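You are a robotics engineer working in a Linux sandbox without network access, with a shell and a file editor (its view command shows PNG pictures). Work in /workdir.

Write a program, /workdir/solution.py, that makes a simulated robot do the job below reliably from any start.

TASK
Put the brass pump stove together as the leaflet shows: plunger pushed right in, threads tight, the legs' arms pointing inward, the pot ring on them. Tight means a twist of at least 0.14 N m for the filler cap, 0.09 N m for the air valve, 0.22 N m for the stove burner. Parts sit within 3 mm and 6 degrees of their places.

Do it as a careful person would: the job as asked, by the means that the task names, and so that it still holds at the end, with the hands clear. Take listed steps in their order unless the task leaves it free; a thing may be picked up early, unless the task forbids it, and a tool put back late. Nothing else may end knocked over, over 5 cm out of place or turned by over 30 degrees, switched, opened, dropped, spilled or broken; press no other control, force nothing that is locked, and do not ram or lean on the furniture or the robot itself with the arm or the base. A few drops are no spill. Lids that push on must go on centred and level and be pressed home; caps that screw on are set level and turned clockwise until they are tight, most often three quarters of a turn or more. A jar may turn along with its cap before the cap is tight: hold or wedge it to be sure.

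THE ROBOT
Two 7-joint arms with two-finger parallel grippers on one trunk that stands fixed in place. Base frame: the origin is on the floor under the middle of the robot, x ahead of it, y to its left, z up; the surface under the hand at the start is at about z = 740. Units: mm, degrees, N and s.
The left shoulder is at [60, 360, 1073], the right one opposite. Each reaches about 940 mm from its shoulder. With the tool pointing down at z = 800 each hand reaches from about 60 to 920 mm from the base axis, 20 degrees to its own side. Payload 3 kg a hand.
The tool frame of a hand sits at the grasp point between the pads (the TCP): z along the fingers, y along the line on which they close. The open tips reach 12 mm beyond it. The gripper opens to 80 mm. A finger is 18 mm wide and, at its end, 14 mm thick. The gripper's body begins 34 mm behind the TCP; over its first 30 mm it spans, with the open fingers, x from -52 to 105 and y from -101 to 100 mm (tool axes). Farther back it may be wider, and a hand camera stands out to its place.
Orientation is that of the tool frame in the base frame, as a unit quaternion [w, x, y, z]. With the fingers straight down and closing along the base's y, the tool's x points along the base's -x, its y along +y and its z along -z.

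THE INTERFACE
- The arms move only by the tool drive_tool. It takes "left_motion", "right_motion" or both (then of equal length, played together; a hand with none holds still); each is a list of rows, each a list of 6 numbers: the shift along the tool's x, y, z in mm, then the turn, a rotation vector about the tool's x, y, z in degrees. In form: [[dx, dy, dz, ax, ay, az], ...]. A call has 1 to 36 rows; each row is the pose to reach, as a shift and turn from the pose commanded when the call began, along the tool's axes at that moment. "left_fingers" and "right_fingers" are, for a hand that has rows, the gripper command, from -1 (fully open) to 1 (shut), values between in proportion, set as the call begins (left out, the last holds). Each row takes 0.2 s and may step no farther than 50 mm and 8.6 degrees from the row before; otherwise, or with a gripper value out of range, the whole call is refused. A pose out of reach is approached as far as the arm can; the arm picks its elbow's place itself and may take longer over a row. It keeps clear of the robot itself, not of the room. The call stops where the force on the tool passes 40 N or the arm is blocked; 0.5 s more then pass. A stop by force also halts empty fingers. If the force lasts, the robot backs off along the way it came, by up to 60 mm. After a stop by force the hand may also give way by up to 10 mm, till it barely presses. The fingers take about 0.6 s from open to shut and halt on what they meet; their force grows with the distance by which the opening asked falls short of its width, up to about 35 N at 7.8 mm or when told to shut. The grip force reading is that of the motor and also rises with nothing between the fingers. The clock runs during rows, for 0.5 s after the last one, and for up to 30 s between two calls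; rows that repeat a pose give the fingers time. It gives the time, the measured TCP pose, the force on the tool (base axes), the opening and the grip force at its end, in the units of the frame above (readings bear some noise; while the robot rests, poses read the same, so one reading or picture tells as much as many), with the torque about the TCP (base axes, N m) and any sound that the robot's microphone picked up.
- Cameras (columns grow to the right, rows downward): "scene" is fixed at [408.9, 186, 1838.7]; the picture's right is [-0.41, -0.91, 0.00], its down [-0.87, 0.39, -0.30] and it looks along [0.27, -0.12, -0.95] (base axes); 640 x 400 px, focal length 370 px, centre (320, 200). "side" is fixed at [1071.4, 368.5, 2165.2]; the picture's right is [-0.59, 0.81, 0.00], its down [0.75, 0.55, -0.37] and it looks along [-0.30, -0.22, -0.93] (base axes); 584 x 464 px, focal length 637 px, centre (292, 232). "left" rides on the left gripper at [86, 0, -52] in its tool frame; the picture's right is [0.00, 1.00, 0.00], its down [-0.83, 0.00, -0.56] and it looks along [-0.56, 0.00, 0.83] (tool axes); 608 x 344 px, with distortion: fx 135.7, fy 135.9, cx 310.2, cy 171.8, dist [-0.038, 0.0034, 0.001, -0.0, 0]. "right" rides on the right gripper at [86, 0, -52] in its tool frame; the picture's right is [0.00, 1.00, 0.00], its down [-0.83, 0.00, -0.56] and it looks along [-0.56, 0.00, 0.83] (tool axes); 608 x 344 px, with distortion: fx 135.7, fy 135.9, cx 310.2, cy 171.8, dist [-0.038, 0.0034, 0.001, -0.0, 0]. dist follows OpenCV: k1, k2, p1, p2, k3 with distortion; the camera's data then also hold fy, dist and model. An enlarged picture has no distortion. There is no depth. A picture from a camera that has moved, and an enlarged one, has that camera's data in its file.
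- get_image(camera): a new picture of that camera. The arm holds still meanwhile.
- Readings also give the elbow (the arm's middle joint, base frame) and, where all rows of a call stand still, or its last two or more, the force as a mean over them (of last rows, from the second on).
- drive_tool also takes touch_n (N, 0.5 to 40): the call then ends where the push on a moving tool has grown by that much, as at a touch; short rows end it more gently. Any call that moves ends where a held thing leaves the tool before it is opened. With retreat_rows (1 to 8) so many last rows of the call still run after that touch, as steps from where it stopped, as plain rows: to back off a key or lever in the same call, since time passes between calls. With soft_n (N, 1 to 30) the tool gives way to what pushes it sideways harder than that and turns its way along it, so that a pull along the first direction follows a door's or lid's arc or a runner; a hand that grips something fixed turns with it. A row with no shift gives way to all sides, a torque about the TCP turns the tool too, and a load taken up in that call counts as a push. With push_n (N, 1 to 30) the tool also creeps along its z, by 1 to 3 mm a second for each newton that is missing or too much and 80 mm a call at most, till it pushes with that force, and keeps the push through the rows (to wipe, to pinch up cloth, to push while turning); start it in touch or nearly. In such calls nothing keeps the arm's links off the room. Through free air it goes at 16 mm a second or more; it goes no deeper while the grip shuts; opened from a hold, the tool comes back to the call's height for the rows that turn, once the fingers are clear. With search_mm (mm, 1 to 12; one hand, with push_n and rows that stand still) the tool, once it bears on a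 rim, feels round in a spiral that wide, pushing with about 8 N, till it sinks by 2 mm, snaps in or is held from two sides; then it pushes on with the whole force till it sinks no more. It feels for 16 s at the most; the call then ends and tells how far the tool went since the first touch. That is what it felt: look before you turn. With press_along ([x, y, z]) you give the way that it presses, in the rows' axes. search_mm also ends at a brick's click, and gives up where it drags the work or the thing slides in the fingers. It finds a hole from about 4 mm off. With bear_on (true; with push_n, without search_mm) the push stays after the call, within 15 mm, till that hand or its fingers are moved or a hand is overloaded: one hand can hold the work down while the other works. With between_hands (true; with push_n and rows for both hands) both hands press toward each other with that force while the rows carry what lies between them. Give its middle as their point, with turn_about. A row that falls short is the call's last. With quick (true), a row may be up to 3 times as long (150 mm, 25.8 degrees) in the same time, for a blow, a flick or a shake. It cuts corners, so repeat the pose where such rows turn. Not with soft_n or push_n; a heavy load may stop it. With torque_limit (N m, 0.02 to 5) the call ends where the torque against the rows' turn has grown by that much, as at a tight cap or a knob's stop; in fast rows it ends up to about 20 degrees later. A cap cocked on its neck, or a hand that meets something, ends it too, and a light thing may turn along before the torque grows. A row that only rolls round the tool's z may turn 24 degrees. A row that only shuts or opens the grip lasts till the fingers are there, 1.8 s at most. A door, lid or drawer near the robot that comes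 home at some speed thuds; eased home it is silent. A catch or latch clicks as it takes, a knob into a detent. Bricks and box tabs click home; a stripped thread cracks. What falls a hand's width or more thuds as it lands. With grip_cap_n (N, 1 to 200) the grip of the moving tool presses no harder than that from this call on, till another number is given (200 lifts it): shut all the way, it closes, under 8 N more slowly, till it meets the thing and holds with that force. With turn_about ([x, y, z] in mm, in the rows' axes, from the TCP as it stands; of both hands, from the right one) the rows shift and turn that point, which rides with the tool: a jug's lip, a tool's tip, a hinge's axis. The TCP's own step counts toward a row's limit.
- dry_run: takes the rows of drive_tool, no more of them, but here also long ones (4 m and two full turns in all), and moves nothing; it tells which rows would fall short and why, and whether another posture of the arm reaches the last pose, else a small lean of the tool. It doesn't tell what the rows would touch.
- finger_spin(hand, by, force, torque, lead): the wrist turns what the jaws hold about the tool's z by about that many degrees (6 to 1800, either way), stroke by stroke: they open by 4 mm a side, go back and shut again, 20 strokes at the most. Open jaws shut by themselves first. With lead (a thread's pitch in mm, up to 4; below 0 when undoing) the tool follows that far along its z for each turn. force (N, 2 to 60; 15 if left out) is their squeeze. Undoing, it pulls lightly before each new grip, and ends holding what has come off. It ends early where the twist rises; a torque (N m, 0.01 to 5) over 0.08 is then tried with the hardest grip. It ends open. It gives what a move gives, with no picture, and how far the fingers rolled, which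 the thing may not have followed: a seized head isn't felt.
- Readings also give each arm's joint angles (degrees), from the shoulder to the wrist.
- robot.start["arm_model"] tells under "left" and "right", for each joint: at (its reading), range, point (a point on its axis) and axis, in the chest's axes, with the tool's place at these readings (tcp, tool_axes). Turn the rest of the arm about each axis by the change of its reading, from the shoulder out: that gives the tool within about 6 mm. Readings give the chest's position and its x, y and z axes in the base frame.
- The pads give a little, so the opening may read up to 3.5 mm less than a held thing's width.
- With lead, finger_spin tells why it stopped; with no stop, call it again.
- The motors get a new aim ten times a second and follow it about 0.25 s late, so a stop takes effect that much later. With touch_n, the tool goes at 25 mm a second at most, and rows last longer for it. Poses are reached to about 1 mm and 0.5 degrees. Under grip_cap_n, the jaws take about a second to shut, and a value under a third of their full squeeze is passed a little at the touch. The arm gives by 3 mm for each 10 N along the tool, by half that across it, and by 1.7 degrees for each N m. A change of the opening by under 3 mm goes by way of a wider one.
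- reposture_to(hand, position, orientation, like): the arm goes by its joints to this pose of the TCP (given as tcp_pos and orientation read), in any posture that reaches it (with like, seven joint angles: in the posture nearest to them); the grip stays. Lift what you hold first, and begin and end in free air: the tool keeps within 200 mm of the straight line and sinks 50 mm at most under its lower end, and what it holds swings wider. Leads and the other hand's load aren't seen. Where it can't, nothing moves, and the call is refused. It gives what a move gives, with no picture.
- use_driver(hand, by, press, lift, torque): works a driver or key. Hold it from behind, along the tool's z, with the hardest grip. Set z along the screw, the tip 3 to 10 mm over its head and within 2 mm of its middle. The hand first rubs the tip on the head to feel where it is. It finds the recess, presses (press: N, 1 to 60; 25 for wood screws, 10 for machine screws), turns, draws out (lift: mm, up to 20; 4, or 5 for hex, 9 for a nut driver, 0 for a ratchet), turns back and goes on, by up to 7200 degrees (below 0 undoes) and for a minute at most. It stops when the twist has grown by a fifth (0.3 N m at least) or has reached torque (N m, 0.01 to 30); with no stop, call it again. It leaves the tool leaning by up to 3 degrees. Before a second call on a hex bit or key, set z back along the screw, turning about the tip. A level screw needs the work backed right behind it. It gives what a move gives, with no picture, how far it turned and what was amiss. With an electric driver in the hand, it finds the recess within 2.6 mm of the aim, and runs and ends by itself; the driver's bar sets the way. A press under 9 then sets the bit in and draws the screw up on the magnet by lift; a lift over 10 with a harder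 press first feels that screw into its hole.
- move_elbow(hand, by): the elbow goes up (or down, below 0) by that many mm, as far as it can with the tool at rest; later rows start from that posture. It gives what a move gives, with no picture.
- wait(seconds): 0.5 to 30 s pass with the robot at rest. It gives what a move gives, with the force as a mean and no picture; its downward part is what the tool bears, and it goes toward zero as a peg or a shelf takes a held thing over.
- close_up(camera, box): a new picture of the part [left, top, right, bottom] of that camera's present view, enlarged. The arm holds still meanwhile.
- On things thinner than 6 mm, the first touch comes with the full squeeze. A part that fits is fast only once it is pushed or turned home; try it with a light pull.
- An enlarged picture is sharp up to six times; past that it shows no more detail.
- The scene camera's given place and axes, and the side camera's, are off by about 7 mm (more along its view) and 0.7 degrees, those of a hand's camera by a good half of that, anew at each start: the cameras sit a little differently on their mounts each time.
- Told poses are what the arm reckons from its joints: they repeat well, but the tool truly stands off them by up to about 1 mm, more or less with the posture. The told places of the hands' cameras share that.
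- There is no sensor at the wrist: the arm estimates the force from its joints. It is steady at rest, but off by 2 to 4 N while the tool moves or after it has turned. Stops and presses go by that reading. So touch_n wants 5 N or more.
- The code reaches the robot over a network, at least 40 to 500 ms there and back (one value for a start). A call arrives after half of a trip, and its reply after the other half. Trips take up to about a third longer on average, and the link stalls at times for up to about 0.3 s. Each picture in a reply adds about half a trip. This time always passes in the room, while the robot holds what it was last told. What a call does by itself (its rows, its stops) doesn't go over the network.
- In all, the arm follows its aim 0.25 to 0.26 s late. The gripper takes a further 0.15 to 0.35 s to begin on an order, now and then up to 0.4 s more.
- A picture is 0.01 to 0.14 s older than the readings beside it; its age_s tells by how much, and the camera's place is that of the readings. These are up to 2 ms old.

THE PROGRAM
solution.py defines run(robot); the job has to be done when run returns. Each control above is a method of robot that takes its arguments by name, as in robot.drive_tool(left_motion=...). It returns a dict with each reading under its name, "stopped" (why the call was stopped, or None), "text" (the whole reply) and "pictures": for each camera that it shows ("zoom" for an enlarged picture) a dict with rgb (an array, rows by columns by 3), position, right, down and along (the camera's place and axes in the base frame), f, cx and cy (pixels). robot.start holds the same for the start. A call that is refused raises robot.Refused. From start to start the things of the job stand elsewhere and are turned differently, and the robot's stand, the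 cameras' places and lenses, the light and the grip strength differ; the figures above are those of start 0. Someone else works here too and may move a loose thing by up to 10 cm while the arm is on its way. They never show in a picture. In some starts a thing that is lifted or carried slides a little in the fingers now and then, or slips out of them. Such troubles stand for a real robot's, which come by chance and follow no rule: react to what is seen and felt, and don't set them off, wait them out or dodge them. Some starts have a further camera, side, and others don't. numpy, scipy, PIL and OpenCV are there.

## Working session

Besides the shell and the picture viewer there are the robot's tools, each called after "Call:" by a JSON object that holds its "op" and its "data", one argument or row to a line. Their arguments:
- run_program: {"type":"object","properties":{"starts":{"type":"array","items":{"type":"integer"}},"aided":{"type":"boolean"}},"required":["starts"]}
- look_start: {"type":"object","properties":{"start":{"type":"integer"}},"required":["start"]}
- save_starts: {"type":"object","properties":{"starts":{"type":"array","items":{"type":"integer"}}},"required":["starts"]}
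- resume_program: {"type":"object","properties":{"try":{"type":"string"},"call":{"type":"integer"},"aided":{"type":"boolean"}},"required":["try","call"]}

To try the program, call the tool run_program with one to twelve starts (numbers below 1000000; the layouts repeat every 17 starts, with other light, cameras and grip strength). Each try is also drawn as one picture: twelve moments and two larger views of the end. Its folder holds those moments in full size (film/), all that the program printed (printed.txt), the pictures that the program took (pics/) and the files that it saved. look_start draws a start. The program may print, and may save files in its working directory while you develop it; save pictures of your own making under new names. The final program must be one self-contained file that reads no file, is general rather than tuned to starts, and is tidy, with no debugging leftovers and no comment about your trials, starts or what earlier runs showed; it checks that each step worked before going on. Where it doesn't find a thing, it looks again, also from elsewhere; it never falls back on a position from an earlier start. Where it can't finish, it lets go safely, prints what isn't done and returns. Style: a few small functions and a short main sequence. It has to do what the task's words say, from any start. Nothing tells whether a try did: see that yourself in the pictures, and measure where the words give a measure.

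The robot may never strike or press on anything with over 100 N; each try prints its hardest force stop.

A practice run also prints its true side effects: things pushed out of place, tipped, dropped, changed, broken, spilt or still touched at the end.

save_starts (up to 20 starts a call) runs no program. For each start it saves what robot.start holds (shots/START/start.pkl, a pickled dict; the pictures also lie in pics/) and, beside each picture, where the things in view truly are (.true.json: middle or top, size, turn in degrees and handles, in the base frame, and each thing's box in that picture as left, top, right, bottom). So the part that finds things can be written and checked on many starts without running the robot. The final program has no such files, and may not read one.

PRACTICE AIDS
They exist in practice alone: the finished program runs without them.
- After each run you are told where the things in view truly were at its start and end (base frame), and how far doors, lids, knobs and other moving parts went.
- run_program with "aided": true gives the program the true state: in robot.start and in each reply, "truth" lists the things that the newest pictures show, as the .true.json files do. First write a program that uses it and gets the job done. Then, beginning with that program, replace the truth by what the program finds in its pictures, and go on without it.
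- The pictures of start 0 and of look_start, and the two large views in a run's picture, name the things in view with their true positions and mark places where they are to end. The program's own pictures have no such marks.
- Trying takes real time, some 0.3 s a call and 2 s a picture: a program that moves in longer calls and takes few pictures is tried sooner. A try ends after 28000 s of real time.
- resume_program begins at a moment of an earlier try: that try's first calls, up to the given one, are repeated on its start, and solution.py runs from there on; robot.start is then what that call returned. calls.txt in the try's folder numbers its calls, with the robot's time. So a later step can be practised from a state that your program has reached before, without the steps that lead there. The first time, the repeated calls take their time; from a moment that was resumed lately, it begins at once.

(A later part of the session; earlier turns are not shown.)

```bash
cd /workdir; cat src/h_plan.py
```

```text
# ---------------------------------------------------------------- planning

BODY = np.array([[(-26, 0, -70), (26, 107, -31)], [(-36, 0, -144), (36, 107, -66)], [(-54, 0, -74), (-26, 25, -32)],
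                 [(26, 0, -100), (73, 25, -52)], [(63, 0, -75), (109, 25, -31)]])
HAND = Shape(*(box(x0, x1, -y1, y1, z0, z1) for (x0, _, z0), (x1, y1, z1) in BODY), spacing=9)
WRIST = np.array([(0, 0, -165, 58), (0, 0, -215, 58)])
FOREARM = np.array([(0, 0, 0, 70), (0, -75, 0, 75), (-80, -65, 0, 68), (-160, -40, 0, 70), (-240, 0, 0, 72),
                    (-320, 0, 0, 72)])
STAND_OFF = 45
DETOURS = sorted(product((0, -80, -160), (0, -120, 120), range(0, 331, 30)), key=lambda way: np.abs(way) @ [2, 2, 1])
EASINGS = sorted((cost + back / 2, spare, margin, back) for back in (0, 1.5, 3, 4.5)
                 for cost, spare, margin in ((0, 16, 9), (1, 16, 4), (4, 8, 1.5)))


def hand_boxes(width, opening, margin):
    """Lower and upper corners, in the tool's x, |y| and z, of the boxes in which the hand and its fingers move."""
    inner, outer = width / 2, opening / 2
    fingers = [[(-9, inner, -6), (9, outer + 14.5, 12 - margin)], [(-10, inner + 8, -15), (10, outer + 22, -6)],
               [(-10, inner + 13, -34), (10, outer + 30, -15)]]
    return np.r_[fingers, BODY] + [[-margin], [margin]]


def any_within(boxes, points):
    x, y, z = points.T
    near = (z < boxes[:, 1, 2].max()) & (np.abs(y) < boxes[:, 1, 1].max()) & (np.abs(x - 27) < 110)
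    folded = np.c_[x[near], np.abs(y[near]), z[near]][:, None]
    return ((folded >= boxes[:, 0]) & (folded <= boxes[:, 1])).all(2).any()


class Obstacles:
    """All that an arm has to keep clear of, but for the things named."""

    def __init__(self, room, arm, *without, alone=False):
        self.alone = alone or not arm.other.load
        (_, palm), *fingers = arm.other.screens(parked=self.alone)
        shapes = [*as_screens(known(*without)), (HAND, palm), *fingers]
        points = np.concatenate([room.clutter, *(apply(pose, shape.skin) for shape, pose in shapes)])
        self.points = points[np.argsort(points[:, 2])]
        self.tree, self.walls, self.arm = cKDTree(points), room.walls, arm

    def admit(self, pose, boxes, must_reach=True):
        posture = self.arm.posture(pose)
        if must_reach and np.isinf(posture.strain):
            return False
        corners = apply(pose, [(x, sign * high[1], z) for low, high in boxes
                               for x, sign, z in product((low[0], high[0]), (1, -1), (low[2], high[2]))])
        balls = np.r_[apply(pose, WRIST[:, :3]), apply(posture.forearm, FOREARM[:, :3])]
        radii, lowest = np.r_[WRIST[:, 3], FOREARM[:, 3]], corners[:, 2].min()
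        across = np.r_[corners[:, 1], balls[:, 1] - radii, balls[:, 1] + radii]
        high_enough = self.points[np.searchsorted(self.points[:, 2], max(lowest, TABLE + 3)):]
        return (min(lowest, (balls[:, 2] - radii).min()) > TABLE
                and self.walls[0] < across.min() and across.max() < self.walls[1]
                and not any_within(boxes, apply(inv(pose), high_enough))
                and (self.tree.query(balls, distance_upper_bound=81)[0] > radii).all())

    def let_in(self, pose, boxes):
        """Whether the hand can come to a pose along its own axis, and leave it upward."""
        near = [pose @ shift(z=-back) for back in (0, 20, STAND_OFF)]
        exits = near[::2] if self.alone else near[2:]
        return (all(self.admit(p, boxes) for p in (*near, shift(z=STAND_OFF) @ exits[0]))
                and all(self.admit(shift(z=rise) @ p, boxes, False) for rise in range(20, 171, 30) for p in exits))

    def clear_of(self, points, margin):
        return self.tree.query(points, distance_upper_bound=abs(margin))[0].min() >= margin


@dataclass(eq=False)
class Goal:
    """A pose for a thing, in the room or on a `base`, to be come at from `way` mm back along an axis of its own."""
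    at: np.ndarray
    way: float = 6
    cost: float = 0
    axis: tuple = (0, 0, 1)
    base: Thing = None

    @property
    def pose(self):
        return self.base.pose @ self.at if self.base else self.at

    def short_by(self, way):
        return self.pose @ shift(*np.multiply(way, self.axis))

    def hover(self):
        return shift(z=25) @ self.short_by(self.way) if self.way else self.pose


@dataclass
class Grasp:
    """The tool's pose in the frame of the thing that it takes."""
    arm: Arm
    at: np.ndarray
    width: float
    cost: float
    skew: float = 0
    opening: float = 80


def awkwardness(arm, pose):
    posture, lean = arm.posture(pose), angle(pose[:3, 2], -UP)
    crossing = max(-arm.sign * pose[1, 3] - 60, 0)
    return 4 * posture.strain + (min(lean, 40) / 30) ** 2 + lean / 90 + (posture.roll / 150) ** 2 + (crossing / 70) ** 4


def grasps(thing, goals, arms):
    """All grasps that the arms reach and that need no upturned hand at the goals, the easiest first."""
    found, ups = [], np.array([goal.pose[2, :3] for goal in goals])
    for grip in thing.grips:
        fingers = hand_boxes(grip.width + 3, grip.width + 16, 0)
        for side, pitch in product(grip.sides, grip.pitches):
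            at = grip.at @ turn(z=side) @ DOWN @ turn(y=pitch) @ shift(z=-grip.back) @ inv(PADS)
            upturned = max((thing.pose @ at)[2, 2], (ups @ at[:3, 2]).min()) > 0.2
            if upturned or any_within(fingers, apply(inv(at), thing.shape.skin)):
                continue
            for arm, skew in product(arms, grip.skews):
                pose = turn(z=skew) @ at
                failures = sum(np.abs(as_row(inv(miss) @ thing.pose @ pose)).max() < 20 for miss in thing.misses)
                cost = grip.cost + abs(pitch) / 12 + (pitch / 30) ** 2 + abs(skew) / 6 + 3 * failures ** 2
                found.append(Grasp(arm, pose, grip.width, cost + awkwardness(arm, thing.pose @ pose), skew))
    return sorted((grasp for grasp in found if grasp.cost < 60), key=lambda grasp: grasp.cost)


def eased(grasp, thing, obstacles):
    """The grasp, made shallower or less open as far as its surroundings demand; None if that does not help."""
    for cost, spare, margin, back in EASINGS:
        at, opening = grasp.at @ shift(z=-back), grasp.width + spare + abs(grasp.skew) / 3
        if obstacles.let_in(thing.pose @ at, hand_boxes(grasp.width, opening, margin)):
            return replace(grasp, at=at, cost=grasp.cost + cost, opening=opening)
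    return None


def best_goal(grasp, thing, goals, obstacles, margin):
    """The cost and the easiest of the goals to which a grasp can bring the thing."""
    def cost(goal):
        pose = goal.pose @ grasp.at
        droop = cross(apply(goal.pose, thing.shape.middle) - pose[:3, 3], UP) @ pose[:3, 1]
        return goal.cost + awkwardness(grasp.arm, pose) + abs(droop) / 10

    boxes = hand_boxes(grasp.width, grasp.width + 12, margin)
    for total, goal in sorted(((cost(goal), goal) for goal in goals), key=lambda pair: pair[0]):
        poses = [goal.hover(), *(goal.short_by(goal.way * k / 3) for k in (1, 2, 3))]
        if (total < 60 and obstacles.let_in(goal.pose @ grasp.at, boxes)
                and all(obstacles.admit(pose @ grasp.at, boxes) for pose in poses)):
            return total, goal
    return np.inf, None


def plan(room, thing, goals, *without):
    """The easiest grasp by a free hand that both takes the thing and brings it to one of the goals, or None."""
    arms = [arm for arm in room.arms if not arm.load]
    now = {arm: Obstacles(room, arm, thing, *without) for arm in arms}
    later = {arm: Obstacles(room, arm, thing, *thing.riders, *without, alone=True) for arm in arms}
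    best, least, bound = None, np.inf, np.inf
    for raw in takewhile(lambda grasp: grasp.cost < bound, grasps(thing, goals, arms)):
        grasp = eased(raw, thing, now[raw.arm])
        total = grasp.cost + best_goal(grasp, thing, goals, later[raw.arm], 3)[0] if grasp else np.inf
        if total < least:
            best, least, bound = grasp, total, min(total, grasp.cost + 2.5)
    return best


def raised(arm, pose, height):
    """The pose lifted to a height, or as far toward it as the arm easily reaches."""
    poses = (shift(z=rise) @ pose for rise in np.arange(height - pose[2, 3], 1, -15))
    return next((lifted for lifted in poses if arm.posture(lifted).strain < max(arm.posture(pose).strain, 0.8)), pose)


def route(room, arm, goal, step):
    """Poses that lead up, over or round all that is in the way, and down to the goal."""
    obstacles = Obstacles(room, arm, arm.load)

    def free(start, end, margin, load_margin):
        boxes = hand_boxes(arm.width, arm.width, margin)
        return all((not arm.load or obstacles.clear_of(apply(pose @ arm.hold, arm.load.shape.shell), load_margin))
                   and obstacles.admit(pose, boxes) and obstacles.admit(shift(z=-margin) @ pose, boxes, False)
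                   for pose in arm.line(start, end, 14 if arm.load else 20)[:-1])

    for margin, (*aside, rise) in product((18, 6, -3), DETOURS):
        height = min(arm.pose[2, 3], goal[2, 3]) + rise
        first, last = raised(arm, arm.pose, height), raised(arm, goal, height)
        between = [first, *arm.line(first, last, 20)]
        middle = between[len(between) // 2]
        middle = shift(*aside, max(height - middle[2, 3], 0)) @ middle
        if (all(free(*ends, margin, max(margin + 6, 6)) for ends in ((middle, last), (middle, first)))
                and all(free(*ends, min(margin, 0), min(margin, 2)) for ends in ((arm.pose, first), (last, goal)))):
            corners = [arm.pose, first, middle, last, goal]
            return [pose for a, b in zip(corners, corners[1:]) if a is not b
                    for pose in arm.line(a, b, step) + [b] * (b is not middle)]
    raise Trouble(f"there is no free way for the {arm.side} arm")


def travel(room, arm, goal):
    """Moves an arm through free air, with the other one out of its way."""
    if goal is not arm.home and not arm.other.load and distance(arm.other.pose[:3, 3], arm.other.home[:3, 3]) > 20:
        travel(room, arm.other, arm.other.home)
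    arm.raise_elbow()
    if arm.follow(route(room, arm, goal, 28 if arm.load else 42)):
        raise Trouble(f"the {arm.side} arm was stopped on its way")
    if np.abs(as_row(inv(goal) @ arm.pose)).max() > 10:
        raise Trouble(f"the {arm.side} arm fell short of its goal")
```

```bash
cd /workdir; cat src/j_handle.py
```

```text
# ---------------------------------------------------------------- handling


def holder(room, thing):
    return next((arm for arm in room.arms if arm.load is thing), None)


def take(room, thing, grasp):
    """Brings the hand to the thing, looks once more, and shuts the fingers on it."""
    arm, planned, thing.in_doubt = grasp.arm, thing.middle, True
    arm.set_fingers(grasp.opening)
    travel(room, arm, thing.pose @ grasp.at @ shift(z=-STAND_OFF))
    sight(arm, thing)
    if distance(thing.middle, planned) > 4 and thing is not arm.other.load:
        raise Trouble(f"the {thing.name} has moved")
    pose = thing.pose @ grasp.at
    near, thing.misses = pose @ shift(z=-28), (*thing.misses, pose)
    arm.follow(arm.line(arm.pose, near, 5) + arm.line(near, pose, 4), touch_n=14)
    if distance(arm.pose[:3, 3], pose[:3, 3]) > 3:
        raise Trouble(f"the fingers met something beside the {thing.name}")
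    arm.set_fingers(0)
    if abs(arm.width - grasp.width) > min(3.5, grasp.width / 2):
        arm.set_fingers(grasp.opening)
        raise Trouble(f"the fingers missed the {thing.name}")
    if thing is arm.other.load:
        let_go(arm.other)
    thing.misses = ()
    arm.load, arm.hold, arm.held_width = thing, inv(arm.pose) @ thing.pose @ turn(z=grasp.skew), arm.width


def pick_up(room, thing, grasp):
    take(room, thing, grasp)
    if grasp.arm.glide(shift(z=STAND_OFF) @ grasp.arm.pose, 6):
        raise Trouble(f"the {thing.name} does not come free")


def let_go(arm):
    arm.load = None
    arm.set_fingers(arm.width + 12)
    arm.glide(arm.pose @ shift(z=-STAND_OFF))


def easiest(room, arm, goals):
    """The easiest of the goals for the load as it is held, or None."""
    grasp = Grasp(arm, inv(arm.hold), arm.width, 0)
    return best_goal(grasp, arm.load, goals, Obstacles(room, arm, arm.load), 0)[1]


def carry(room, arm, goals):
    """Brings the load over the easiest of the goals, and tells which that is."""
    if not (goal := easiest(room, arm, goals)):
        raise Trouble(f"the {arm.load.name} cannot be brought anywhere as it is held")
    travel(room, arm, goal.hover() @ inv(arm.hold))
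    return goal


def lower(arm, goal, rest=0):
    """Moves the load toward the goal, past light touches, till it bears. Tells how many mm it stays short of it."""
    start, short = goal.short_by(goal.way) @ inv(arm.hold), goal.way
    arm.glide(start, 5, touch_n=15)
    for _ in range(4):
        end = start @ shift(*(rest - 3 - short) * arm.hold[:3, :3] @ goal.axis)
        touched = arm.follow([start, start] + arm.line(start, end, 1.5), touch_n=7)
        start, before, short = arm.pose, short, (inv(goal.pose) @ arm.load.pose)[:3, 3] @ goal.axis
        if not (touched and rest + 1 < short < before - 1.5):
            break
    return short


def set_down(room, arm, goals):
    thing, goal = arm.load, carry(room, arm, goals)
    sight_load(arm)
    lower(arm, goal)
    let_go(arm)
    refind(room, thing)


def widened(points, by):
    return (thin(points, 20)[:, None] + by * np.c_[polygon(8), np.zeros(8)]).reshape(-1, 3)


def stove_zone(pose):
    """Points all over the room that the work on a tank at that pose needs."""
    return widened(apply(pose, np.r_[TANK.shape.shell, np.outer(range(120, 281, 20), [1, 0, 0])]), 45)


def free_spots(room, thing, shunned):
    """For each arm a few level, roomy spots away from the shunned points, with their costs."""
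    spots, radius = CELLS[::4, ::4].reshape(-1, 3), thing.shape.radius
    floors = np.array([floor_under(spots + [*(radius + 10) * side, 0]) for side in polygon(12)])
    points = np.concatenate([shunned, *(other.points for other in known(thing, *BOARDS)),
                             *(board.points[board.points[:, 2] > TABLE + 14] for board in known(TANK, *PARTS))])
    space = np.minimum(cKDTree(points[:, :2]).query(spots[:, :2])[0] - 20, room.from_edge(spots) - 10) - radius
    for arm in room.arms:
        far = (distance(spots[:, :2], arm.shoulder[:2]) - 700).clip(0)
        cost = 60 / space.clip(1, 60) + (far / 50) ** 2 + distance(spots, thing.middle) / 200
        cost += (150 - np.abs(spots[:, 1:2] - room.walls).min(1)).clip(0) / 30
        cost[(space < 5) | (np.ptp(floors, axis=0) > 0)] = np.inf
        yield from (([*spots[k, :2], floors[0, k]], cost[k]) for k in np.argsort(cost)[:24:8] if cost[k] < 30)


def free_goals(room, thing, shunned, cost=0):
    """Goals on free spots, with the thing upright or, at a price, in another way that it lies still."""
    stances = [(turn(x=tilt) @ turn(z=spin) @ shift(*-thing.shape.middle), cost + 9 * bool(tilt))
               for tilt in thing.tilts for spin in range(0, 360, (thing.period or 30) if tilt % 180 else 360)]
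    return [Goal(shift(*spot - lowest * UP) @ turn(z=yaw) @ lying, 6, price + own, lying[2, :3])
            for (spot, own), (lying, price) in product(free_spots(room, thing, shunned), stances)
            for lowest, yaw in product([apply(lying, thing.shape.skin)[:, 2].min()], range(0, 360, 45))]


MEETINGS = [Goal(shift(x, 0, TABLE + z) @ turn(x=side) @ turn(z=spin), 0, 12 + z / 100 - x / 100)
            for x, z, side, spin in product((640, 590), (270, 340), (90, -90), ANY_SIDE)]


def is_stowed(part):
    """Whether a part is still in its own holder on the burner board."""
    return part in ON_BURNER_BOARD and distance(part.pose[:3, 3], (BURNER_BOARD.pose @ ON_BURNER_BOARD[part])[:3, 3]) < 10


def stopovers(room, thing):
    """Goals at which the thing can be passed to the other hand, and goals at which it can be set down."""
    spots = free_goals(room, thing, stove_zone(TANK.pose), 30 if thing in (VALVE, PLUNGER, *LEGS) else 8)
    return MEETINGS * int(thing.pose[2, 2] < (0.7 if thing in LEGS else -0.3)), spots * (not is_stowed(thing))


def easy_goals(room, arm, goals, count):
    """The easiest few of the goals for the load as it is held, one after another."""
    rest = list(goals)
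    while len(goals) - len(rest) < count and (goal := easiest(room, arm, rest)):
        rest.remove(goal)
        yield goal


def hand_over(room, arm, meetings, goals):
    """Passes the load to the other hand, if that one can then get it to one of the goals. Tells whether it could."""
    thing, stood = arm.load, arm.pose
    for meeting in easy_goals(room, arm, meetings, 8):
        arm.note_pose(meeting.pose @ inv(arm.hold))
        grasp = plan(room, thing, goals)
        arm.note_pose(stood)
        if grasp:
            carry(room, arm, [meeting])
            pick_up(room, thing, grasp)
            return True
    return False


def helpful_spots(room, arm, spots, goals):
    """The easiest spot from which the load can be taken to one of the goals; failing that, all of the spots."""
    thing, held = arm.load, arm.load.pose
    for spot in easy_goals(room, arm, spots, 30):
        arm.load, thing.pose = None, spot.pose
        grasp = plan(room, thing, goals)
        arm.load, thing.pose = thing, held
        if grasp:
            return [spot]
    return spots


def fetch(room, thing, goals):
    """Gives an arm that holds the thing so that it can reach one of the goals.

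    Where no single grasp will do, the thing is first set down in a better place or passed to the other hand.
    """
    for attempt in range(9):
        if not (arm := holder(room, thing)) or not attempt:
            meetings, spots = stopovers(room, thing)
        if not arm and (grasp := plan(room, thing, goals + meetings + spots)):
            pick_up(room, thing, grasp)
        elif not arm:
            make_way(room, thing, goals)
        elif (goal := easiest(room, arm, goals + meetings + spots)) in goals:
            return arm
        elif goal in meetings and hand_over(room, arm, meetings, goals + spots * (thing in SMALL_PARTS)):
            continue
        elif easiest(room, arm, spots):
            set_down(room, arm, helpful_spots(room, arm, spots, goals))
        else:
            put_away(room, arm)
            refind(room, thing)
    raise Trouble(f"no hand can get a good hold of the {thing.name}")


def put_away(room, arm):
    """Lowers the load onto a free spot till it touches, however it hangs in the hand, and lets go."""
    thing, hover = arm.load, shift(z=2 * arm.load.shape.radius + 20)
    places = [(cost, upright(x, y, z + 13)) for (x, y, z), cost in free_spots(room, thing, stove_zone(TANK.pose))]
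    if not places:
        raise Trouble(f"there is no free spot for the {thing.name}")
    _, pose = min(places, key=lambda place: place[0] + awkwardness(arm, hover @ place[1]))
    travel(room, arm, hover @ pose)
    arm.glide(pose, 3, touch_n=7)
    let_go(arm)
    thing.move_to(fallen(thing))


def move(room, thing, goals):
    set_down(room, fetch(room, thing, goals), goals)


def on_board(board):
    return [part for part in known(TANK, *TANK.riders, *BOARDS) if part.points[:, 2].min() > TABLE + 8
            and BOARD.contains(apply(inv(board.pose), [part.middle]) * [1, 1, 0] + UP)[0]]


def drag(room, thing, grasp, path):
    """Slides a thing over the table, through the poses of the path."""
    take(room, thing, grasp)
    grasp.arm.follow([thing.pose @ inv(path[0]) @ pose @ inv(grasp.arm.hold) for pose in path], touch_n=25)
    let_go(grasp.arm)
    refind(room, thing)


def drag_board(room, pose):
    """Slides the burner board to a pose by one of the plunger's empty cradles."""
    board = BURNER_BOARD
    board.riders = on_board(board)
    if not (grasp := plan(room, board, [Goal(pose, 0)])):
        raise Trouble("the burner board cannot be taken hold of")
    drag(room, board, grasp, [board.pose @ as_pose(k / 30 * as_row(inv(board.pose) @ pose)) for k in range(31)])
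    board.riders = ()


def would_free(room, thing, goals, other, pose):
    """The grasp for the thing if the other one stood at that pose, or None."""
    stood = other.pose
    other.move_to(pose)
    grasp = plan(room, thing, sum(stopovers(room, thing), goals))
    other.move_to(stood)
    return grasp


def board_aside(room, thing, goals):
    """Slides the burner board to a free place nearby where it leaves room to take the thing. Tells whether it could."""
    board = BURNER_BOARD
    board.riders = on_board(board)
    others = cKDTree(np.concatenate([other.points for other in known(board, *board.riders)]))
    slack, found = min(others.query(board.points)[0].min() - 4, 10), []
    for way in sorted(product(range(-60, 1, 30), range(-180, 181, 30), [0]), key=np.linalg.norm)[1:]:
        swept = np.concatenate([board.points + share * np.array(way) for share in (0.3, 0.6, 1)])
        pose = shift(*way) @ board.pose
        if (len(found) < 3 and others.query(swept)[0].min() > slack and room.from_edge(swept).min() > 10
                and plan(room, board, [Goal(pose, 0)]) and (grasp := would_free(room, thing, goals, board, pose))):
            found.append((grasp.cost, pose))
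    board.riders = ()
    if found:
        room.board_home = board.pose if room.board_home is None else room.board_home
        drag_board(room, min(found, key=lambda pair: pair[0])[1])
    return bool(found)


def tank_aside(room, thing, goals):
    """Tows the tank to where it leaves room to take the thing. Tells whether it could."""
    def cost(pose):
        gained = distance(pose[:3, 3], thing.middle) - distance(TANK.pose[:3, 3], thing.middle)
        return tank_cost(room, pose) - min(gained, 60) / 20

    return (plan(room, thing, sum(stopovers(room, thing), goals), TANK, *TANK.riders)
            and tow_tank(room, cost, 60, lambda pose: would_free(room, thing, goals, TANK, pose)))


def nudges(room, arm, thing):
    """Costs and paths of the shut fingertips that push the thing over the table toward more room."""
    skin, others = apply(thing.pose, thing.shape.skin), Obstacles(room, arm, thing)
    for yaw in ANY_SIDE:
        way, own = turn(z=yaw)[:3, 0], apply(turn(z=-yaw), skin - thing.middle)
        tips = thing.middle + np.outer(np.arange(-22, 60, 8) + own[np.abs(own[:, 1]) < 16, 0].min(), way)
        tips[:, 2], pushed = floor_under(tips).max() + 1.5, skin + 65 * way
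        space = min(others.tree.query(pushed + 30 * UP)[0].min(), 3 * room.from_edge(pushed).min() - 60, 90)
        if space > 15 and all(others.clear_of(skin + length * way + 3 * UP, 1.5) for length in range(15, 66, 10)):
            for side, lean in product(range(0, 360, 90), (0, 18, -18, 35)):
                hand = upright(0, 0, abs(lean) / 5, yaw + side) @ turn(y=lean) @ shift(z=-12)
                path = [shift(*tip) @ hand for tip in tips]
                yield awkwardness(arm, path[0]) / 3 + awkwardness(arm, path[-1]) - space / 8, path


def nudge(room, thing):
    """Pushes a thing that cannot be taken as it lies a little way off. Tells whether it could."""
    boxes, found = hand_boxes(0, 0, 1.5), [(arm, *push) for arm in room.arms for push in nudges(room, arm, thing)]
    obstacles = {arm: (Obstacles(room, arm), Obstacles(room, arm, thing)) for arm in room.arms}
    for arm, _, path in sorted(found, key=lambda push: push[1]):
        everything, others = obstacles[arm]
        if everything.let_in(path[0], boxes) and all(others.let_in(pose, boxes) for pose in path):
            arm.set_fingers(0)
            travel(room, arm, path[0] @ shift(z=-STAND_OFF))
            arm.follow(arm.line(arm.pose, path[0], 5) + path, touch_n=14)
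            thing.move_to(arm.pose @ inv(path[1]) @ thing.pose)
            arm.glide(arm.pose @ shift(z=-STAND_OFF))
            refind(room, thing)
            return True
    return False


def make_way(room, thing, goals):
    """Moves aside what keeps the hands from the thing or from its place."""
    wanted = np.r_[thing.points, apply(goals[0].hover(), thing.shape.shell)]
    gaps = {other: distance(wanted, other.middle).min() - other.shape.radius
            for other in known(thing, TANK, *TANK.riders, PLUNGER, *LEGS, *BOARDS)}
    for other in sorted(gaps, key=gaps.get):
        if gaps[other] < 130 and plan(room, thing, sum(stopovers(room, thing), goals), other):
            return move(room, other, free_goals(room, other, np.r_[widened(wanted, 60), stove_zone(TANK.pose)]))
    if not (PLUNGER in TANK.riders and board_aside(room, thing, goals) or tank_aside(room, thing, goals)
            or not is_stowed(thing) and nudge(room, thing)):
        raise Trouble(f"no hand can get at the {thing.name}")


# ---------------------------------------------------------------- a good place for the tank


def loose_parts():
    return [part for part in known(*TANK.riders) if part in SMALL_PARTS]


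def in_the_way(pose):
    """The loose parts that a tank at that pose would stand on or hem in, the tallest first."""
    def near(part, along_tube, gap):
        return distance(part.points[:, :2], apply(pose, (along_tube, 0, 0))[:2]).min() < gap

    return sorted((part for part in loose_parts() if near(part, 0, 112 if part.pose[2, 2] > 0.99 else 135)
                   or near(part, 100, 35) or part is BURNER and near(part, 160, 110)), key=lambda part: -part.middle[2])


def tank_cost(room, pose):
    """How awkward the job is with the tank at a pose."""
    left, right = (arm.shoulder[:2] for arm in room.arms)
    sockets = apply(pose, [at[:3, 3] for at in SOCKETS])
    far = np.array([distance(apply(pose, NECK[:3, 3])[:2], left) - 700, *distance(pose[:2, 3], [left, right]) - 720,
                    distance(sockets[:, :2], right).max() - 755, apply(pose, (200, 0, 0))[1] - 40,
                    600 - distance(apply(pose, (200, 0, 0))[:2], right)])
    return ((far.clip(0) / 45) ** 2).sum() + (wrap(heading(pose[:3, 0]) + 105) / 45) ** 4


def stands_free(room, obstacles, pose, margin):
    points = apply(pose, TANK.shape.shell)
    return room.from_edge(points[points[:, 2] < TABLE + 15]).min() > 18 and obstacles.clear_of(points, margin)


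def tank_place(room, stuck):
    """The best pose for the tank, which may be the one that it has."""
    fixed = Obstacles(room, room.arms[1], TANK, *TANK.riders, *loose_parts(), alone=True)

    def cost(pose):
        clearing = sum(30 if part in stuck else 6 if part is VALVE or part.pose[2, 2] < 0.5 else 2.5
                       for part in in_the_way(pose))
        return tank_cost(room, pose) + clearing + 2 * (pose is not TANK.pose)

    poses = [shift(x, y, TABLE) @ turn(z=yaw)
             for x, y, yaw in product(range(640, 841, 20), range(-120, 141, 20), range(-180, -29, 15))]
    for pose in sorted([*poses, TANK.pose], key=cost):
        pushes = (pose @ upright(x, 0, 43, 180) for x in (120, 160, 200))
        if ((pose is TANK.pose or stands_free(room, fixed, pose, 14))
                and all(fixed.let_in(push, hand_boxes(20, 34, 10)) for push in pushes)):
            return pose
    raise Trouble("there is no place to work on the tank")


def tow_paths(grip):
    """The ways that the tank goes of its own accord when led by a grip: it swings about its far side, and trails."""
    out = unit(grip.at[:3, 3] * [1, 1, 0])
    for swing, pull in product(range(-120, 121, 10), range(0, 201, 20)):
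        path = [TANK.pose @ about(-90 * out, turn(z=yaw)) for yaw in np.linspace(0, swing, abs(swing) // 3 + 1)]
        yield path + [path[-1] @ shift(*way * out) for way in range(10, pull + 1, 10)]


def tow_tank(room, cost, limit, helps=lambda pose: True):
    """Leads the tank by its pump tube or a socket to the cheapest pose that helps. Tells whether there was a way."""
    obstacles = {arm: Obstacles(room, arm, TANK, *TANK.riders) for arm in room.arms}
    tows = [(grip, path) for grip in TANK.grips for path in tow_paths(grip) if len(path) > 1 and cost(path[-1]) < limit]
    for grip, path in sorted(tows, key=lambda tow: cost(tow[1][-1])):
        free = all(stands_free(room, obstacles[room.arms[0]], path[k], min(2 * k, 14)) for k in range(len(path))[:0:-2])
        grasp = free and plan(room, replace(TANK, grips=[grip]), [Goal(path[-1], 0)], TANK)
        if (grasp and all(obstacles[grasp.arm].admit(pose @ grasp.at, hand_boxes(0, grip.width, 6)) for pose in path)
                and helps(path[-1])):
            drag(room, TANK, grasp, path)
            return True
    return False


def place_tank(room, tank):
    """Stands the tank where both hands can work on it, having moved aside what lies there."""
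    def off(pose):
        return distance(pose[:3, 3], goal[:3, 3]) + 2.5 * angle(pose[:3, 0], goal[:3, 0])

    stuck = []
    for _ in range(16):
        goal = tank_place(room, stuck)
        blocking = [part for part in in_the_way(goal) if part not in stuck]
        if not blocking and goal is not tank.pose:
            if tow_tank(room, off, off(tank.pose) - 8):
                stuck = []
                continue
            blocking = [part for part in loose_parts() if part not in stuck and distance(part.middle, tank.middle) < 190]
        if goal is tank.pose or not blocking:
            return
        spots = free_goals(room, blocking[0], np.r_[stove_zone(goal), stove_zone(tank.pose)])
        if plan(room, blocking[0], spots) or tank_aside(room, blocking[0], spots):
            move(room, blocking[0], spots)
        else:
            stuck.append(blocking[0])
```

```bash
cd /workdir; cat src/e_arm.py; cat src/k_job.py
```

```text
# ---------------------------------------------------------------- arms

DOWN, PADS = turn(y=180), shift(z=3.6)
MOUNT = shift(86.4, 0, -52.5) @ turn(y=-34.2) @ turn(z=90)
FINGER = [box(-8.3, 8.3, 0.1, 9.6, -5.8, 9.7), box(-8.3, 8.3, 9.6, 14.5, -5.8, 9.7),
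          rod(1, -8.3, 8.3, [(0.6, -11), (11.9, -11), (-1.3, 9.9), (-9, 9.9)],
              shift(0, 17.2, -15.7) @ turn(z=90) @ turn(x=90))]
ONE_FINGER, PALM = Shape(*FINGER), Shape(box(-30, 30, -102, 102, -100, -32), spacing=4)


class Trouble(Exception):
    """A step has not gone as it should."""


def finger_places(opening):
    return shift(y=opening / 2), turn(z=180) @ shift(y=opening / 2)


def upright(x, y, z, yaw=0.0):
    """The pose of a tool that points straight down."""
    return shift(x, y, z) @ turn(z=yaw) @ DOWN


def lean_and_yaw(pose):
    lean = unit(np.cross(-UP, pose[:3, 2])) * angle(-UP, pose[:3, 2])
    return np.r_[lean[:2], heading(-(turn(*-lean) @ pose)[:3, 0])]


@dataclass
class Posture:
    forearm: np.ndarray
    roll: float
    swing: float
    strain: float


class Arm:
    """One arm with its gripper, its camera and its latest readings."""

    def __init__(self, robot, side):
        start = robot.start
        self.robot, self.side, self.sign = robot, side, 1 if side == "left" else -1
        self.shoulder = np.add(start["chest position"], start["arm_model"][side]["point"][0])
        self.lens = {key: start["pictures"][side][key] for key in ("f", "cx", "cy", "dist")}
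        self.frame = np.array(start["pictures"][side]["rgb"].shape[1::-1])
        self.home = upright(570, 350 * self.sign, 1120)
        self.mount, self.other, self.load, self.hold, self.held_width = MOUNT, None, None, EYE, 0
        self.note(start)

    def ask(self, control, **arguments):
        try:
            return control(**arguments)
        except self.robot.Refused as refusal:
            raise Trouble(f"the robot refused: {refusal}") from refusal

    def note(self, reply):
        w, *xyz = reply[f"{self.side}_orientation"]
        self.note_pose(as_pose([*reply[f"{self.side}_tcp_pos"], *Rotation.from_quat([*xyz, w]).as_rotvec(degrees=True)]))
        self.width, self.elbow = reply[f"{self.side}_grip_width"], reply[f"{self.side}_elbow"]
        self.twist = -self.pose[:3, 2] @ reply[f"{self.side}_torque"]

    def note_pose(self, pose):
        self.pose = pose
        if self.load:
            self.load.move_to(pose @ self.hold)

    def posture(self, pose):
        """How the arm stands at a pose with its elbow up. The strain is endless where it cannot."""
        z, forward = pose[:3, 2], pose[:3, 3] - 207 * pose[:3, 2] - self.shoulder
        hub = forward
        for _ in range(4):
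            hinge = unit(cross(forward, z))
            wrist = hub - 88 * cross(z, hinge)
            span, level = np.linalg.norm(wrist), unit(cross(UP, wrist))
            droop = 12.1 + np.degrees(np.arccos(min((span ** 2 + 392.8 ** 2 - 326.6 ** 2) / (785.6 * span), 1)))
            forward = apply(turn(*droop * level), wrist / span)
        roll = wrap(np.degrees(np.arctan2(-pose[:3, 0] @ hinge, pose[:3, 1] @ hinge)) + 45 * self.sign)
        bend, side = angle(forward, z), angle(hinge, level)
        used = np.array([(span - 670) / 48, (abs(roll) - 105) / 45, (45 + side / 3 - bend) / 40, (side - 60) / 60])
        forearm = shift(*self.shoulder + wrist)
        forearm[:3, :3] = np.c_[forward, hinge, cross(forward, hinge)]
        return Posture(forearm, roll - 45 * self.sign, heading(wrist),
                       (used.clip(0) ** 2).sum() if used.max() <= 1 else np.inf)

    def line(self, start, goal, step):
        """Poses on the straight way to the goal, turning the way round that the wrist allows."""
        first, last = (np.r_[pose[:3, 3], lean_and_yaw(pose)] for pose in (start, goal))
        a, b = self.posture(start), self.posture(goal)
        expected = first[5] + b.roll + b.swing - a.roll - a.swing
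        last[5] = expected + wrap(last[5] - expected)
        change = last - first
        turning = np.hypot(*change[3:5]) + abs(change[5])
        count = int(max(np.linalg.norm(change[:3]) / step, turning / min(step, 7))) + 1
        return [shift(*v[:3]) @ turn(*v[3:5]) @ upright(0, 0, 0, v[5]) for v in np.linspace(first, last, count + 1)[1:]]

    def drive(self, rows, **options):
        """Plays rows and tells whether they were stopped."""
        reply = self.ask(self.robot.drive_tool, **{f"{self.side}_motion": np.array(rows, float).tolist()}, **options)
        self.note(reply)
        if self.load and self.width < max(self.held_width - 5, self.held_width / 2):
            lost, self.load = self.load, None
            lost.move_to(fallen(lost))
            raise Trouble(f"the {lost.name} has slipped out of the fingers")
        return bool(reply["stopped"])

    def follow(self, poses, **options):
        """Goes through the poses, in as few calls as may be, and tells whether it was stopped."""
        while poses:
            rows = (as_row(inv(self.pose) @ pose) for pose in poses[:36])
            rows = list(takewhile(lambda row: np.linalg.norm(row[3:]) < 150, rows))
            if self.drive(rows, **options):
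                return True
            poses = poses[len(rows):]
        return False

    def glide(self, goal, step=8, **options):
        return self.follow(self.line(self.pose, goal, step), **options)

    def raise_elbow(self):
        """Brings an elbow that has drifted sideways back up, where it is clear of the walls."""
        sideways = turn(z=self.posture(self.pose).swing)[:3, 1] @ (self.elbow - self.shoulder)
        if abs(sideways) > 50:
            self.note(self.ask(self.robot.move_elbow, hand=self.side, by=200))

    def set_fingers(self, opening, force=200):
        self.drive([np.zeros(6)], grip_cap_n=force, **{f"{self.side}_fingers": 1 - min(opening, 80) / 40})

    def open_wide(self):
        if self.width < 70:
            self.set_fingers(80)

    def roll(self, degrees, lead=0.0, **options):
        """Turns the tool about its z, following a thread's lead, and tells how far it got."""
        before, count = self.posture(self.pose).roll, int(abs(degrees) / np.clip(abs(degrees) / 7, 5, 20)) + 1
        self.drive(np.outer(np.arange(1, count + 1) / count, [0, 0, lead / 360, 0, 0, 1]) * degrees, **options)
        return before - self.posture(self.pose).roll

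    def screens(self, parked=False):
        """The shapes of the hand with their poses, as it stands or when it is parked."""
        own = [(PALM, EYE), *((ONE_FINGER, at) for at in finger_places(self.width))]
        return [(shape, (self.home if parked else self.pose) @ at) for shape, at in own]

    def enlarge(self, middle, width):
        """An enlarged picture about a pixel. Its camera's place also gives the steadiest reading of the pose."""
        half = self.frame / 2 * np.clip(width / self.frame[0], 1 / 6, 1)
        middle = np.clip(middle, half, self.frame - half)
        corners = np.r_[middle - half, middle + half].round().astype(int).tolist()
        picture = self.ask(self.robot.close_up, camera=self.side, box=corners)["pictures"]["zoom"]
        axes = Rotation.from_matrix(np.c_[picture["right"], picture["down"], picture["along"]])
        self.note_pose(as_pose([*picture["position"], *axes.as_rotvec(degrees=True)]) @ inv(MOUNT))
        return picture

    def shoot(self, points, margin=10):
        """A shot that frames the points, with so many mm to spare."""
        rays = apply(inv(self.pose @ self.mount), points)[:, None] + margin * np.c_[SQUARE, np.zeros(4)]
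        flat = (rays[..., :2] / np.maximum(rays[..., 2:], 20)).reshape(-1, 2)
        squared, (k1, k2, *_) = (flat ** 2).sum(1, keepdims=True), self.lens["dist"]
        pixels = flat * (1 + k1 * squared + k2 * squared ** 2) * self.lens["f"] + [self.lens["cx"], self.lens["cy"]]
        width = (np.ptp(pixels, axis=0) * self.frame[0] / self.frame).max()
        picture = self.enlarge((pixels.min(0) + pixels.max(0)) / 2, width)
        return Shot(picture, self.pose @ self.mount, self.screens() + self.other.screens() * bool(self.other.load))

    def panorama(self):
        """Four enlarged pictures joined into one wide shot."""
        tiles = [self.enlarge(middle, 156) for middle in product((235, 385), (96, 180))]
        return Shot(joined(tiles, (1140, 650)), self.pose @ self.mount, self.screens())


# ---------------------------------------------------------------- putting the stove together


def seat_goals(part):
    return [Goal(part.seat @ turn(z=spin), part.entry + 5, base=TANK) for spin in part.spins]


def seat_error(part):
    """How far a part stands off its seat: along its axis, across it, and in degrees."""
    off = inv(TANK.pose @ part.seat) @ part.pose
    spin = 0 if part.spins == ANY_SIDE else np.abs(wrap(heading(off[:3, 0]) - np.array(part.spins))).min()
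    return off[2, 3], np.hypot(*off[:2, 3]), max(angle(off[:3, 2], UP), spin)


def thread_length(part):
    return part.thread.turns * part.thread.lead if part.thread else 0


def insert(room, arm):
    """Sets the held part on its seat or thread, feeling for the opening where it meets a rim."""
    part, rest = arm.load, thread_length(arm.load)
    for _ in range(3):
        if part is PLUNGER:
            travel(room, arm, TANK.pose @ upright(30, 0, 190, 180))
            sight(arm, TANK)
        goal = carry(room, arm, seat_goals(part))
        sight_load(arm)
        if part is not PLUNGER:
            sight(arm, TANK)
        short = lower(arm, goal, rest)
        if short > rest + 2:
            arm.drive(np.zeros((3, 6)), push_n=7, search_mm=4, press_along=(-arm.hold[:3, 2]).tolist())
            short = seat_error(part)[0]
        if part.thread:
            part.thread.to_go = 360 * part.thread.turns
        # A thread may have caught, and would lift the tank if the part were drawn back.
        if part.thread or short < 4:
            return let_go(arm)
        arm.glide(arm.pose @ shift(*(goal.way - short) * arm.hold[:3, 2]), 4)
    raise Trouble(f"the {part.name} does not go into its place")


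def free_yaws(room, arm, part):
    """The cost, and the lowest and highest yaw, of the longest free swing of the hand about a part on its thread."""
    obstacles, grip = Obstacles(room, arm, part), part.grips[0]
    point = apply(TANK.pose @ part.seat @ grip.at @ PADS, UP)
    posture, boxes = arm.posture(upright(*point)), hand_boxes(grip.width, part.thread.opening, 2)
    yaws = np.arange(-140, 141, 10) - posture.roll - 45 * arm.sign
    runs, _ = ndimage.label([obstacles.admit(upright(*point, yaw), boxes) for yaw in yaws])
    if not runs.any():
        return np.inf, 0, 0
    low, high = yaws[runs == np.bincount(runs)[1:].argmax() + 1][[0, -1]]
    return 4 * posture.strain - (high - low) / 100 + distance(arm.pose[:3, 3], point) / 1000, low, high


def stroke(arm, part, degrees, bear_down):
    """Grips, turns and opens again. Tells how far the hand turned, and against what twist at the end."""
    thread, final = part.thread, part.thread.to_go < 5
    # Pushing down holds the tank; on the burner's flange it also adds to the fingers' grip.
    push = {"push_n": 12} if part is BURNER and final else {"push_n": 8} if bear_down else {}
    arm.set_fingers(0, 22 if part is VALVE else 200)
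    turned = arm.roll(degrees, thread.lead, **push)
    thread.to_go -= turned
    # Only a tight valve pries the fingers apart.
    felt, held = arm.width > part.grips[0].width + 1.5 if part is VALVE else final, arm.twist
    arm.set_fingers(thread.opening)
    return turned, felt * (held - arm.twist)


def is_tight(part, twists):
    """Whether the last twists show a tight thread. One alone is too noisy for that, unless it pried the fingers."""
    return (twists[-1] if part is VALVE else np.median(twists[-5:])) > part.thread.tight


def screw(room, part):
    """Turns a part clockwise, stroke by stroke, till it is tight."""
    thread, period = part.thread, part.period or 1
    (_, low, high), arm = min(((free_yaws(room, arm, part), arm) for arm in room.arms), key=lambda pair: pair[0])
    if high - low < period + 25:
        raise Trouble(f"there is no room to turn the {part.name}")
    thread.to_go = max(thread.to_go, 0)
    yaw, twists, stood = high - (high - heading(part.pose[:3, 0])) % period, [0] * 5, TANK.pose

    def on_part():
        rise = max(thread.to_go, 0) / 360 * thread.lead
        return upright(*apply(TANK.pose @ part.seat @ part.grips[0].at @ PADS, rise * UP), yaw)

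    arm.set_fingers(thread.opening)
    travel(room, arm, shift(z=STAND_OFF) @ on_part())
    sight(arm, TANK)
    arm.glide(shift(z=22) @ on_part(), 5)
    arm.glide(on_part(), 3, touch_n=14)
    while not is_tight(part, twists) and thread.to_go > -360 * thread.turns and len(twists) < 80:
        if yaw - low < 20:
            back = (high - yaw) // period * period
            yaw += back
            arm.roll(-back)
        sight(arm, TANK)
        arm.glide(on_part())
        turns_along = angle(TANK.pose[:3, 0], stood[:3, 0]) > 3
        turned, twist = stroke(arm, part, min(yaw - low, max(thread.to_go, 18, -thread.to_go / 5)), turns_along)
        yaw, twists = yaw - turned, [*twists, twist]
    part.pose, thread.felt_tight = shift(*(TANK.pose @ part.seat)[:3, 3]) @ turn(z=yaw), is_tight(part, twists)
    let_go(arm)


def check_seat(room, part):
    """Looks at a part on the stove, and tells how far it stands off its seat."""
    arm = min(room.arms, key=lambda arm: distance(arm.pose[:3, 3], part.middle))
    arm.open_wide()
    before = TANK.pose
    sight(arm, TANK)
    part.pose = TANK.pose @ inv(before) @ part.pose
    shot, axis = arm.shoot(part.points), (TANK.pose @ part.seat)[:3, 2]
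    across = unit(cross(axis, part.middle - shot.eye))
    freedom = block_diag([0.4 * cross(across, axis), 2 * across, 3 * axis], [*3 * AXES, 10 * axis])
    track(part, shot, part.middle, [axis] * bool(part.period), np.array([across, axis]), freedom)
    return seat_error(part)


def is_near_seat(part):
    """Whether a part is on its seat, or on the thread that leads there."""
    along, across, degrees = seat_error(part)
    if part.thread:
        return abs(along) < part.entry + 2 and across < 5 and degrees < 20
    return np.hypot(along, across) < part.play and degrees < 6


def fit_part(room, part):
    """Brings one part from wherever it lies onto its seat, tightens it, and checks how it sits."""
    if holder(room, part) or not is_near_seat(part):
        insert(room, fetch(room, part, seat_goals(part)))
        check_seat(room, part)
    if part.thread and is_near_seat(part):
        screw(room, part)
        check_seat(room, part)
    along, across, degrees = seat_error(part)
    if np.hypot(along, across) > part.play or degrees > 6:
        raise Trouble(f"the {part.name} sits {np.hypot(along, across):.1f} mm and {degrees:.0f} degrees off its place")
    TANK.riders, part.in_doubt = (*TANK.riders, part), False


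def restore_board(room, board):
    """Slides the burner board back to where it stood."""
    drag_board(room, room.board_home)
    if np.abs(as_row(inv(room.board_home) @ board.pose)).max() > 15:
        raise Trouble(f"the {board.name} is not back in its place")
    room.board_home = None


# ---------------------------------------------------------------- the whole job


def free_hands(room, kept=None):
    """Draws the hands back from whatever they were at, and gets them rid of all but the thing to be kept."""
    for arm in sorted(room.arms, key=lambda arm: bool(arm.load)):
        if arm.load in PARTS and arm.load is not kept:
            put_away(room, arm)
        elif arm.load in PARTS:
            travel(room, arm, arm.home)
        elif distance(arm.pose[:3, 3], arm.home[:3, 3]) > 20:
            let_go(arm)


def persist(room, step, thing):
    """Tries a step on a thing, looking afresh after each trouble. Tells whether it has worked in the end."""
    for attempt in range(7):
        try:
            if attempt:
                TANK.in_doubt = thing.in_doubt = True
                free_hands(room, thing if attempt % 3 else None)
            for other in (TANK, thing, *known()):
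                if other.in_doubt and not holder(room, other):
                    refind(room, other)
            step(room, thing)
            return True
        except Trouble as trouble:
            print(f"Trouble: {trouble}.")
    return False


def withdraw(room):
    """Sets down what is still held, parks the arms and tells what is not done."""
    for arm in room.arms * 2:
        with suppress(Trouble):
            free_hands(room)
            travel(room, arm, arm.home)
    for part in PARTS:
        if part not in TANK.riders:
            print(f"Not done: the {part.name} is not in its place.")
        elif part.thread and not part.thread.felt_tight:
            print(f"Not done: the {part.name} is screwed down, but was not felt to be tight.")


def run(robot):
    room, shots = survey(robot)
    find_all(room, shots)
    for part in PARTS:
        if TANK.in_doubt or tank_cost(room, TANK.pose) > 2:
            persist(room, place_tank, TANK)
        done = persist(room, fit_part, part)
        if room.board_home is not None:
            persist(room, restore_board, BURNER_BOARD)
        if not done:
            break
    withdraw(room)
```

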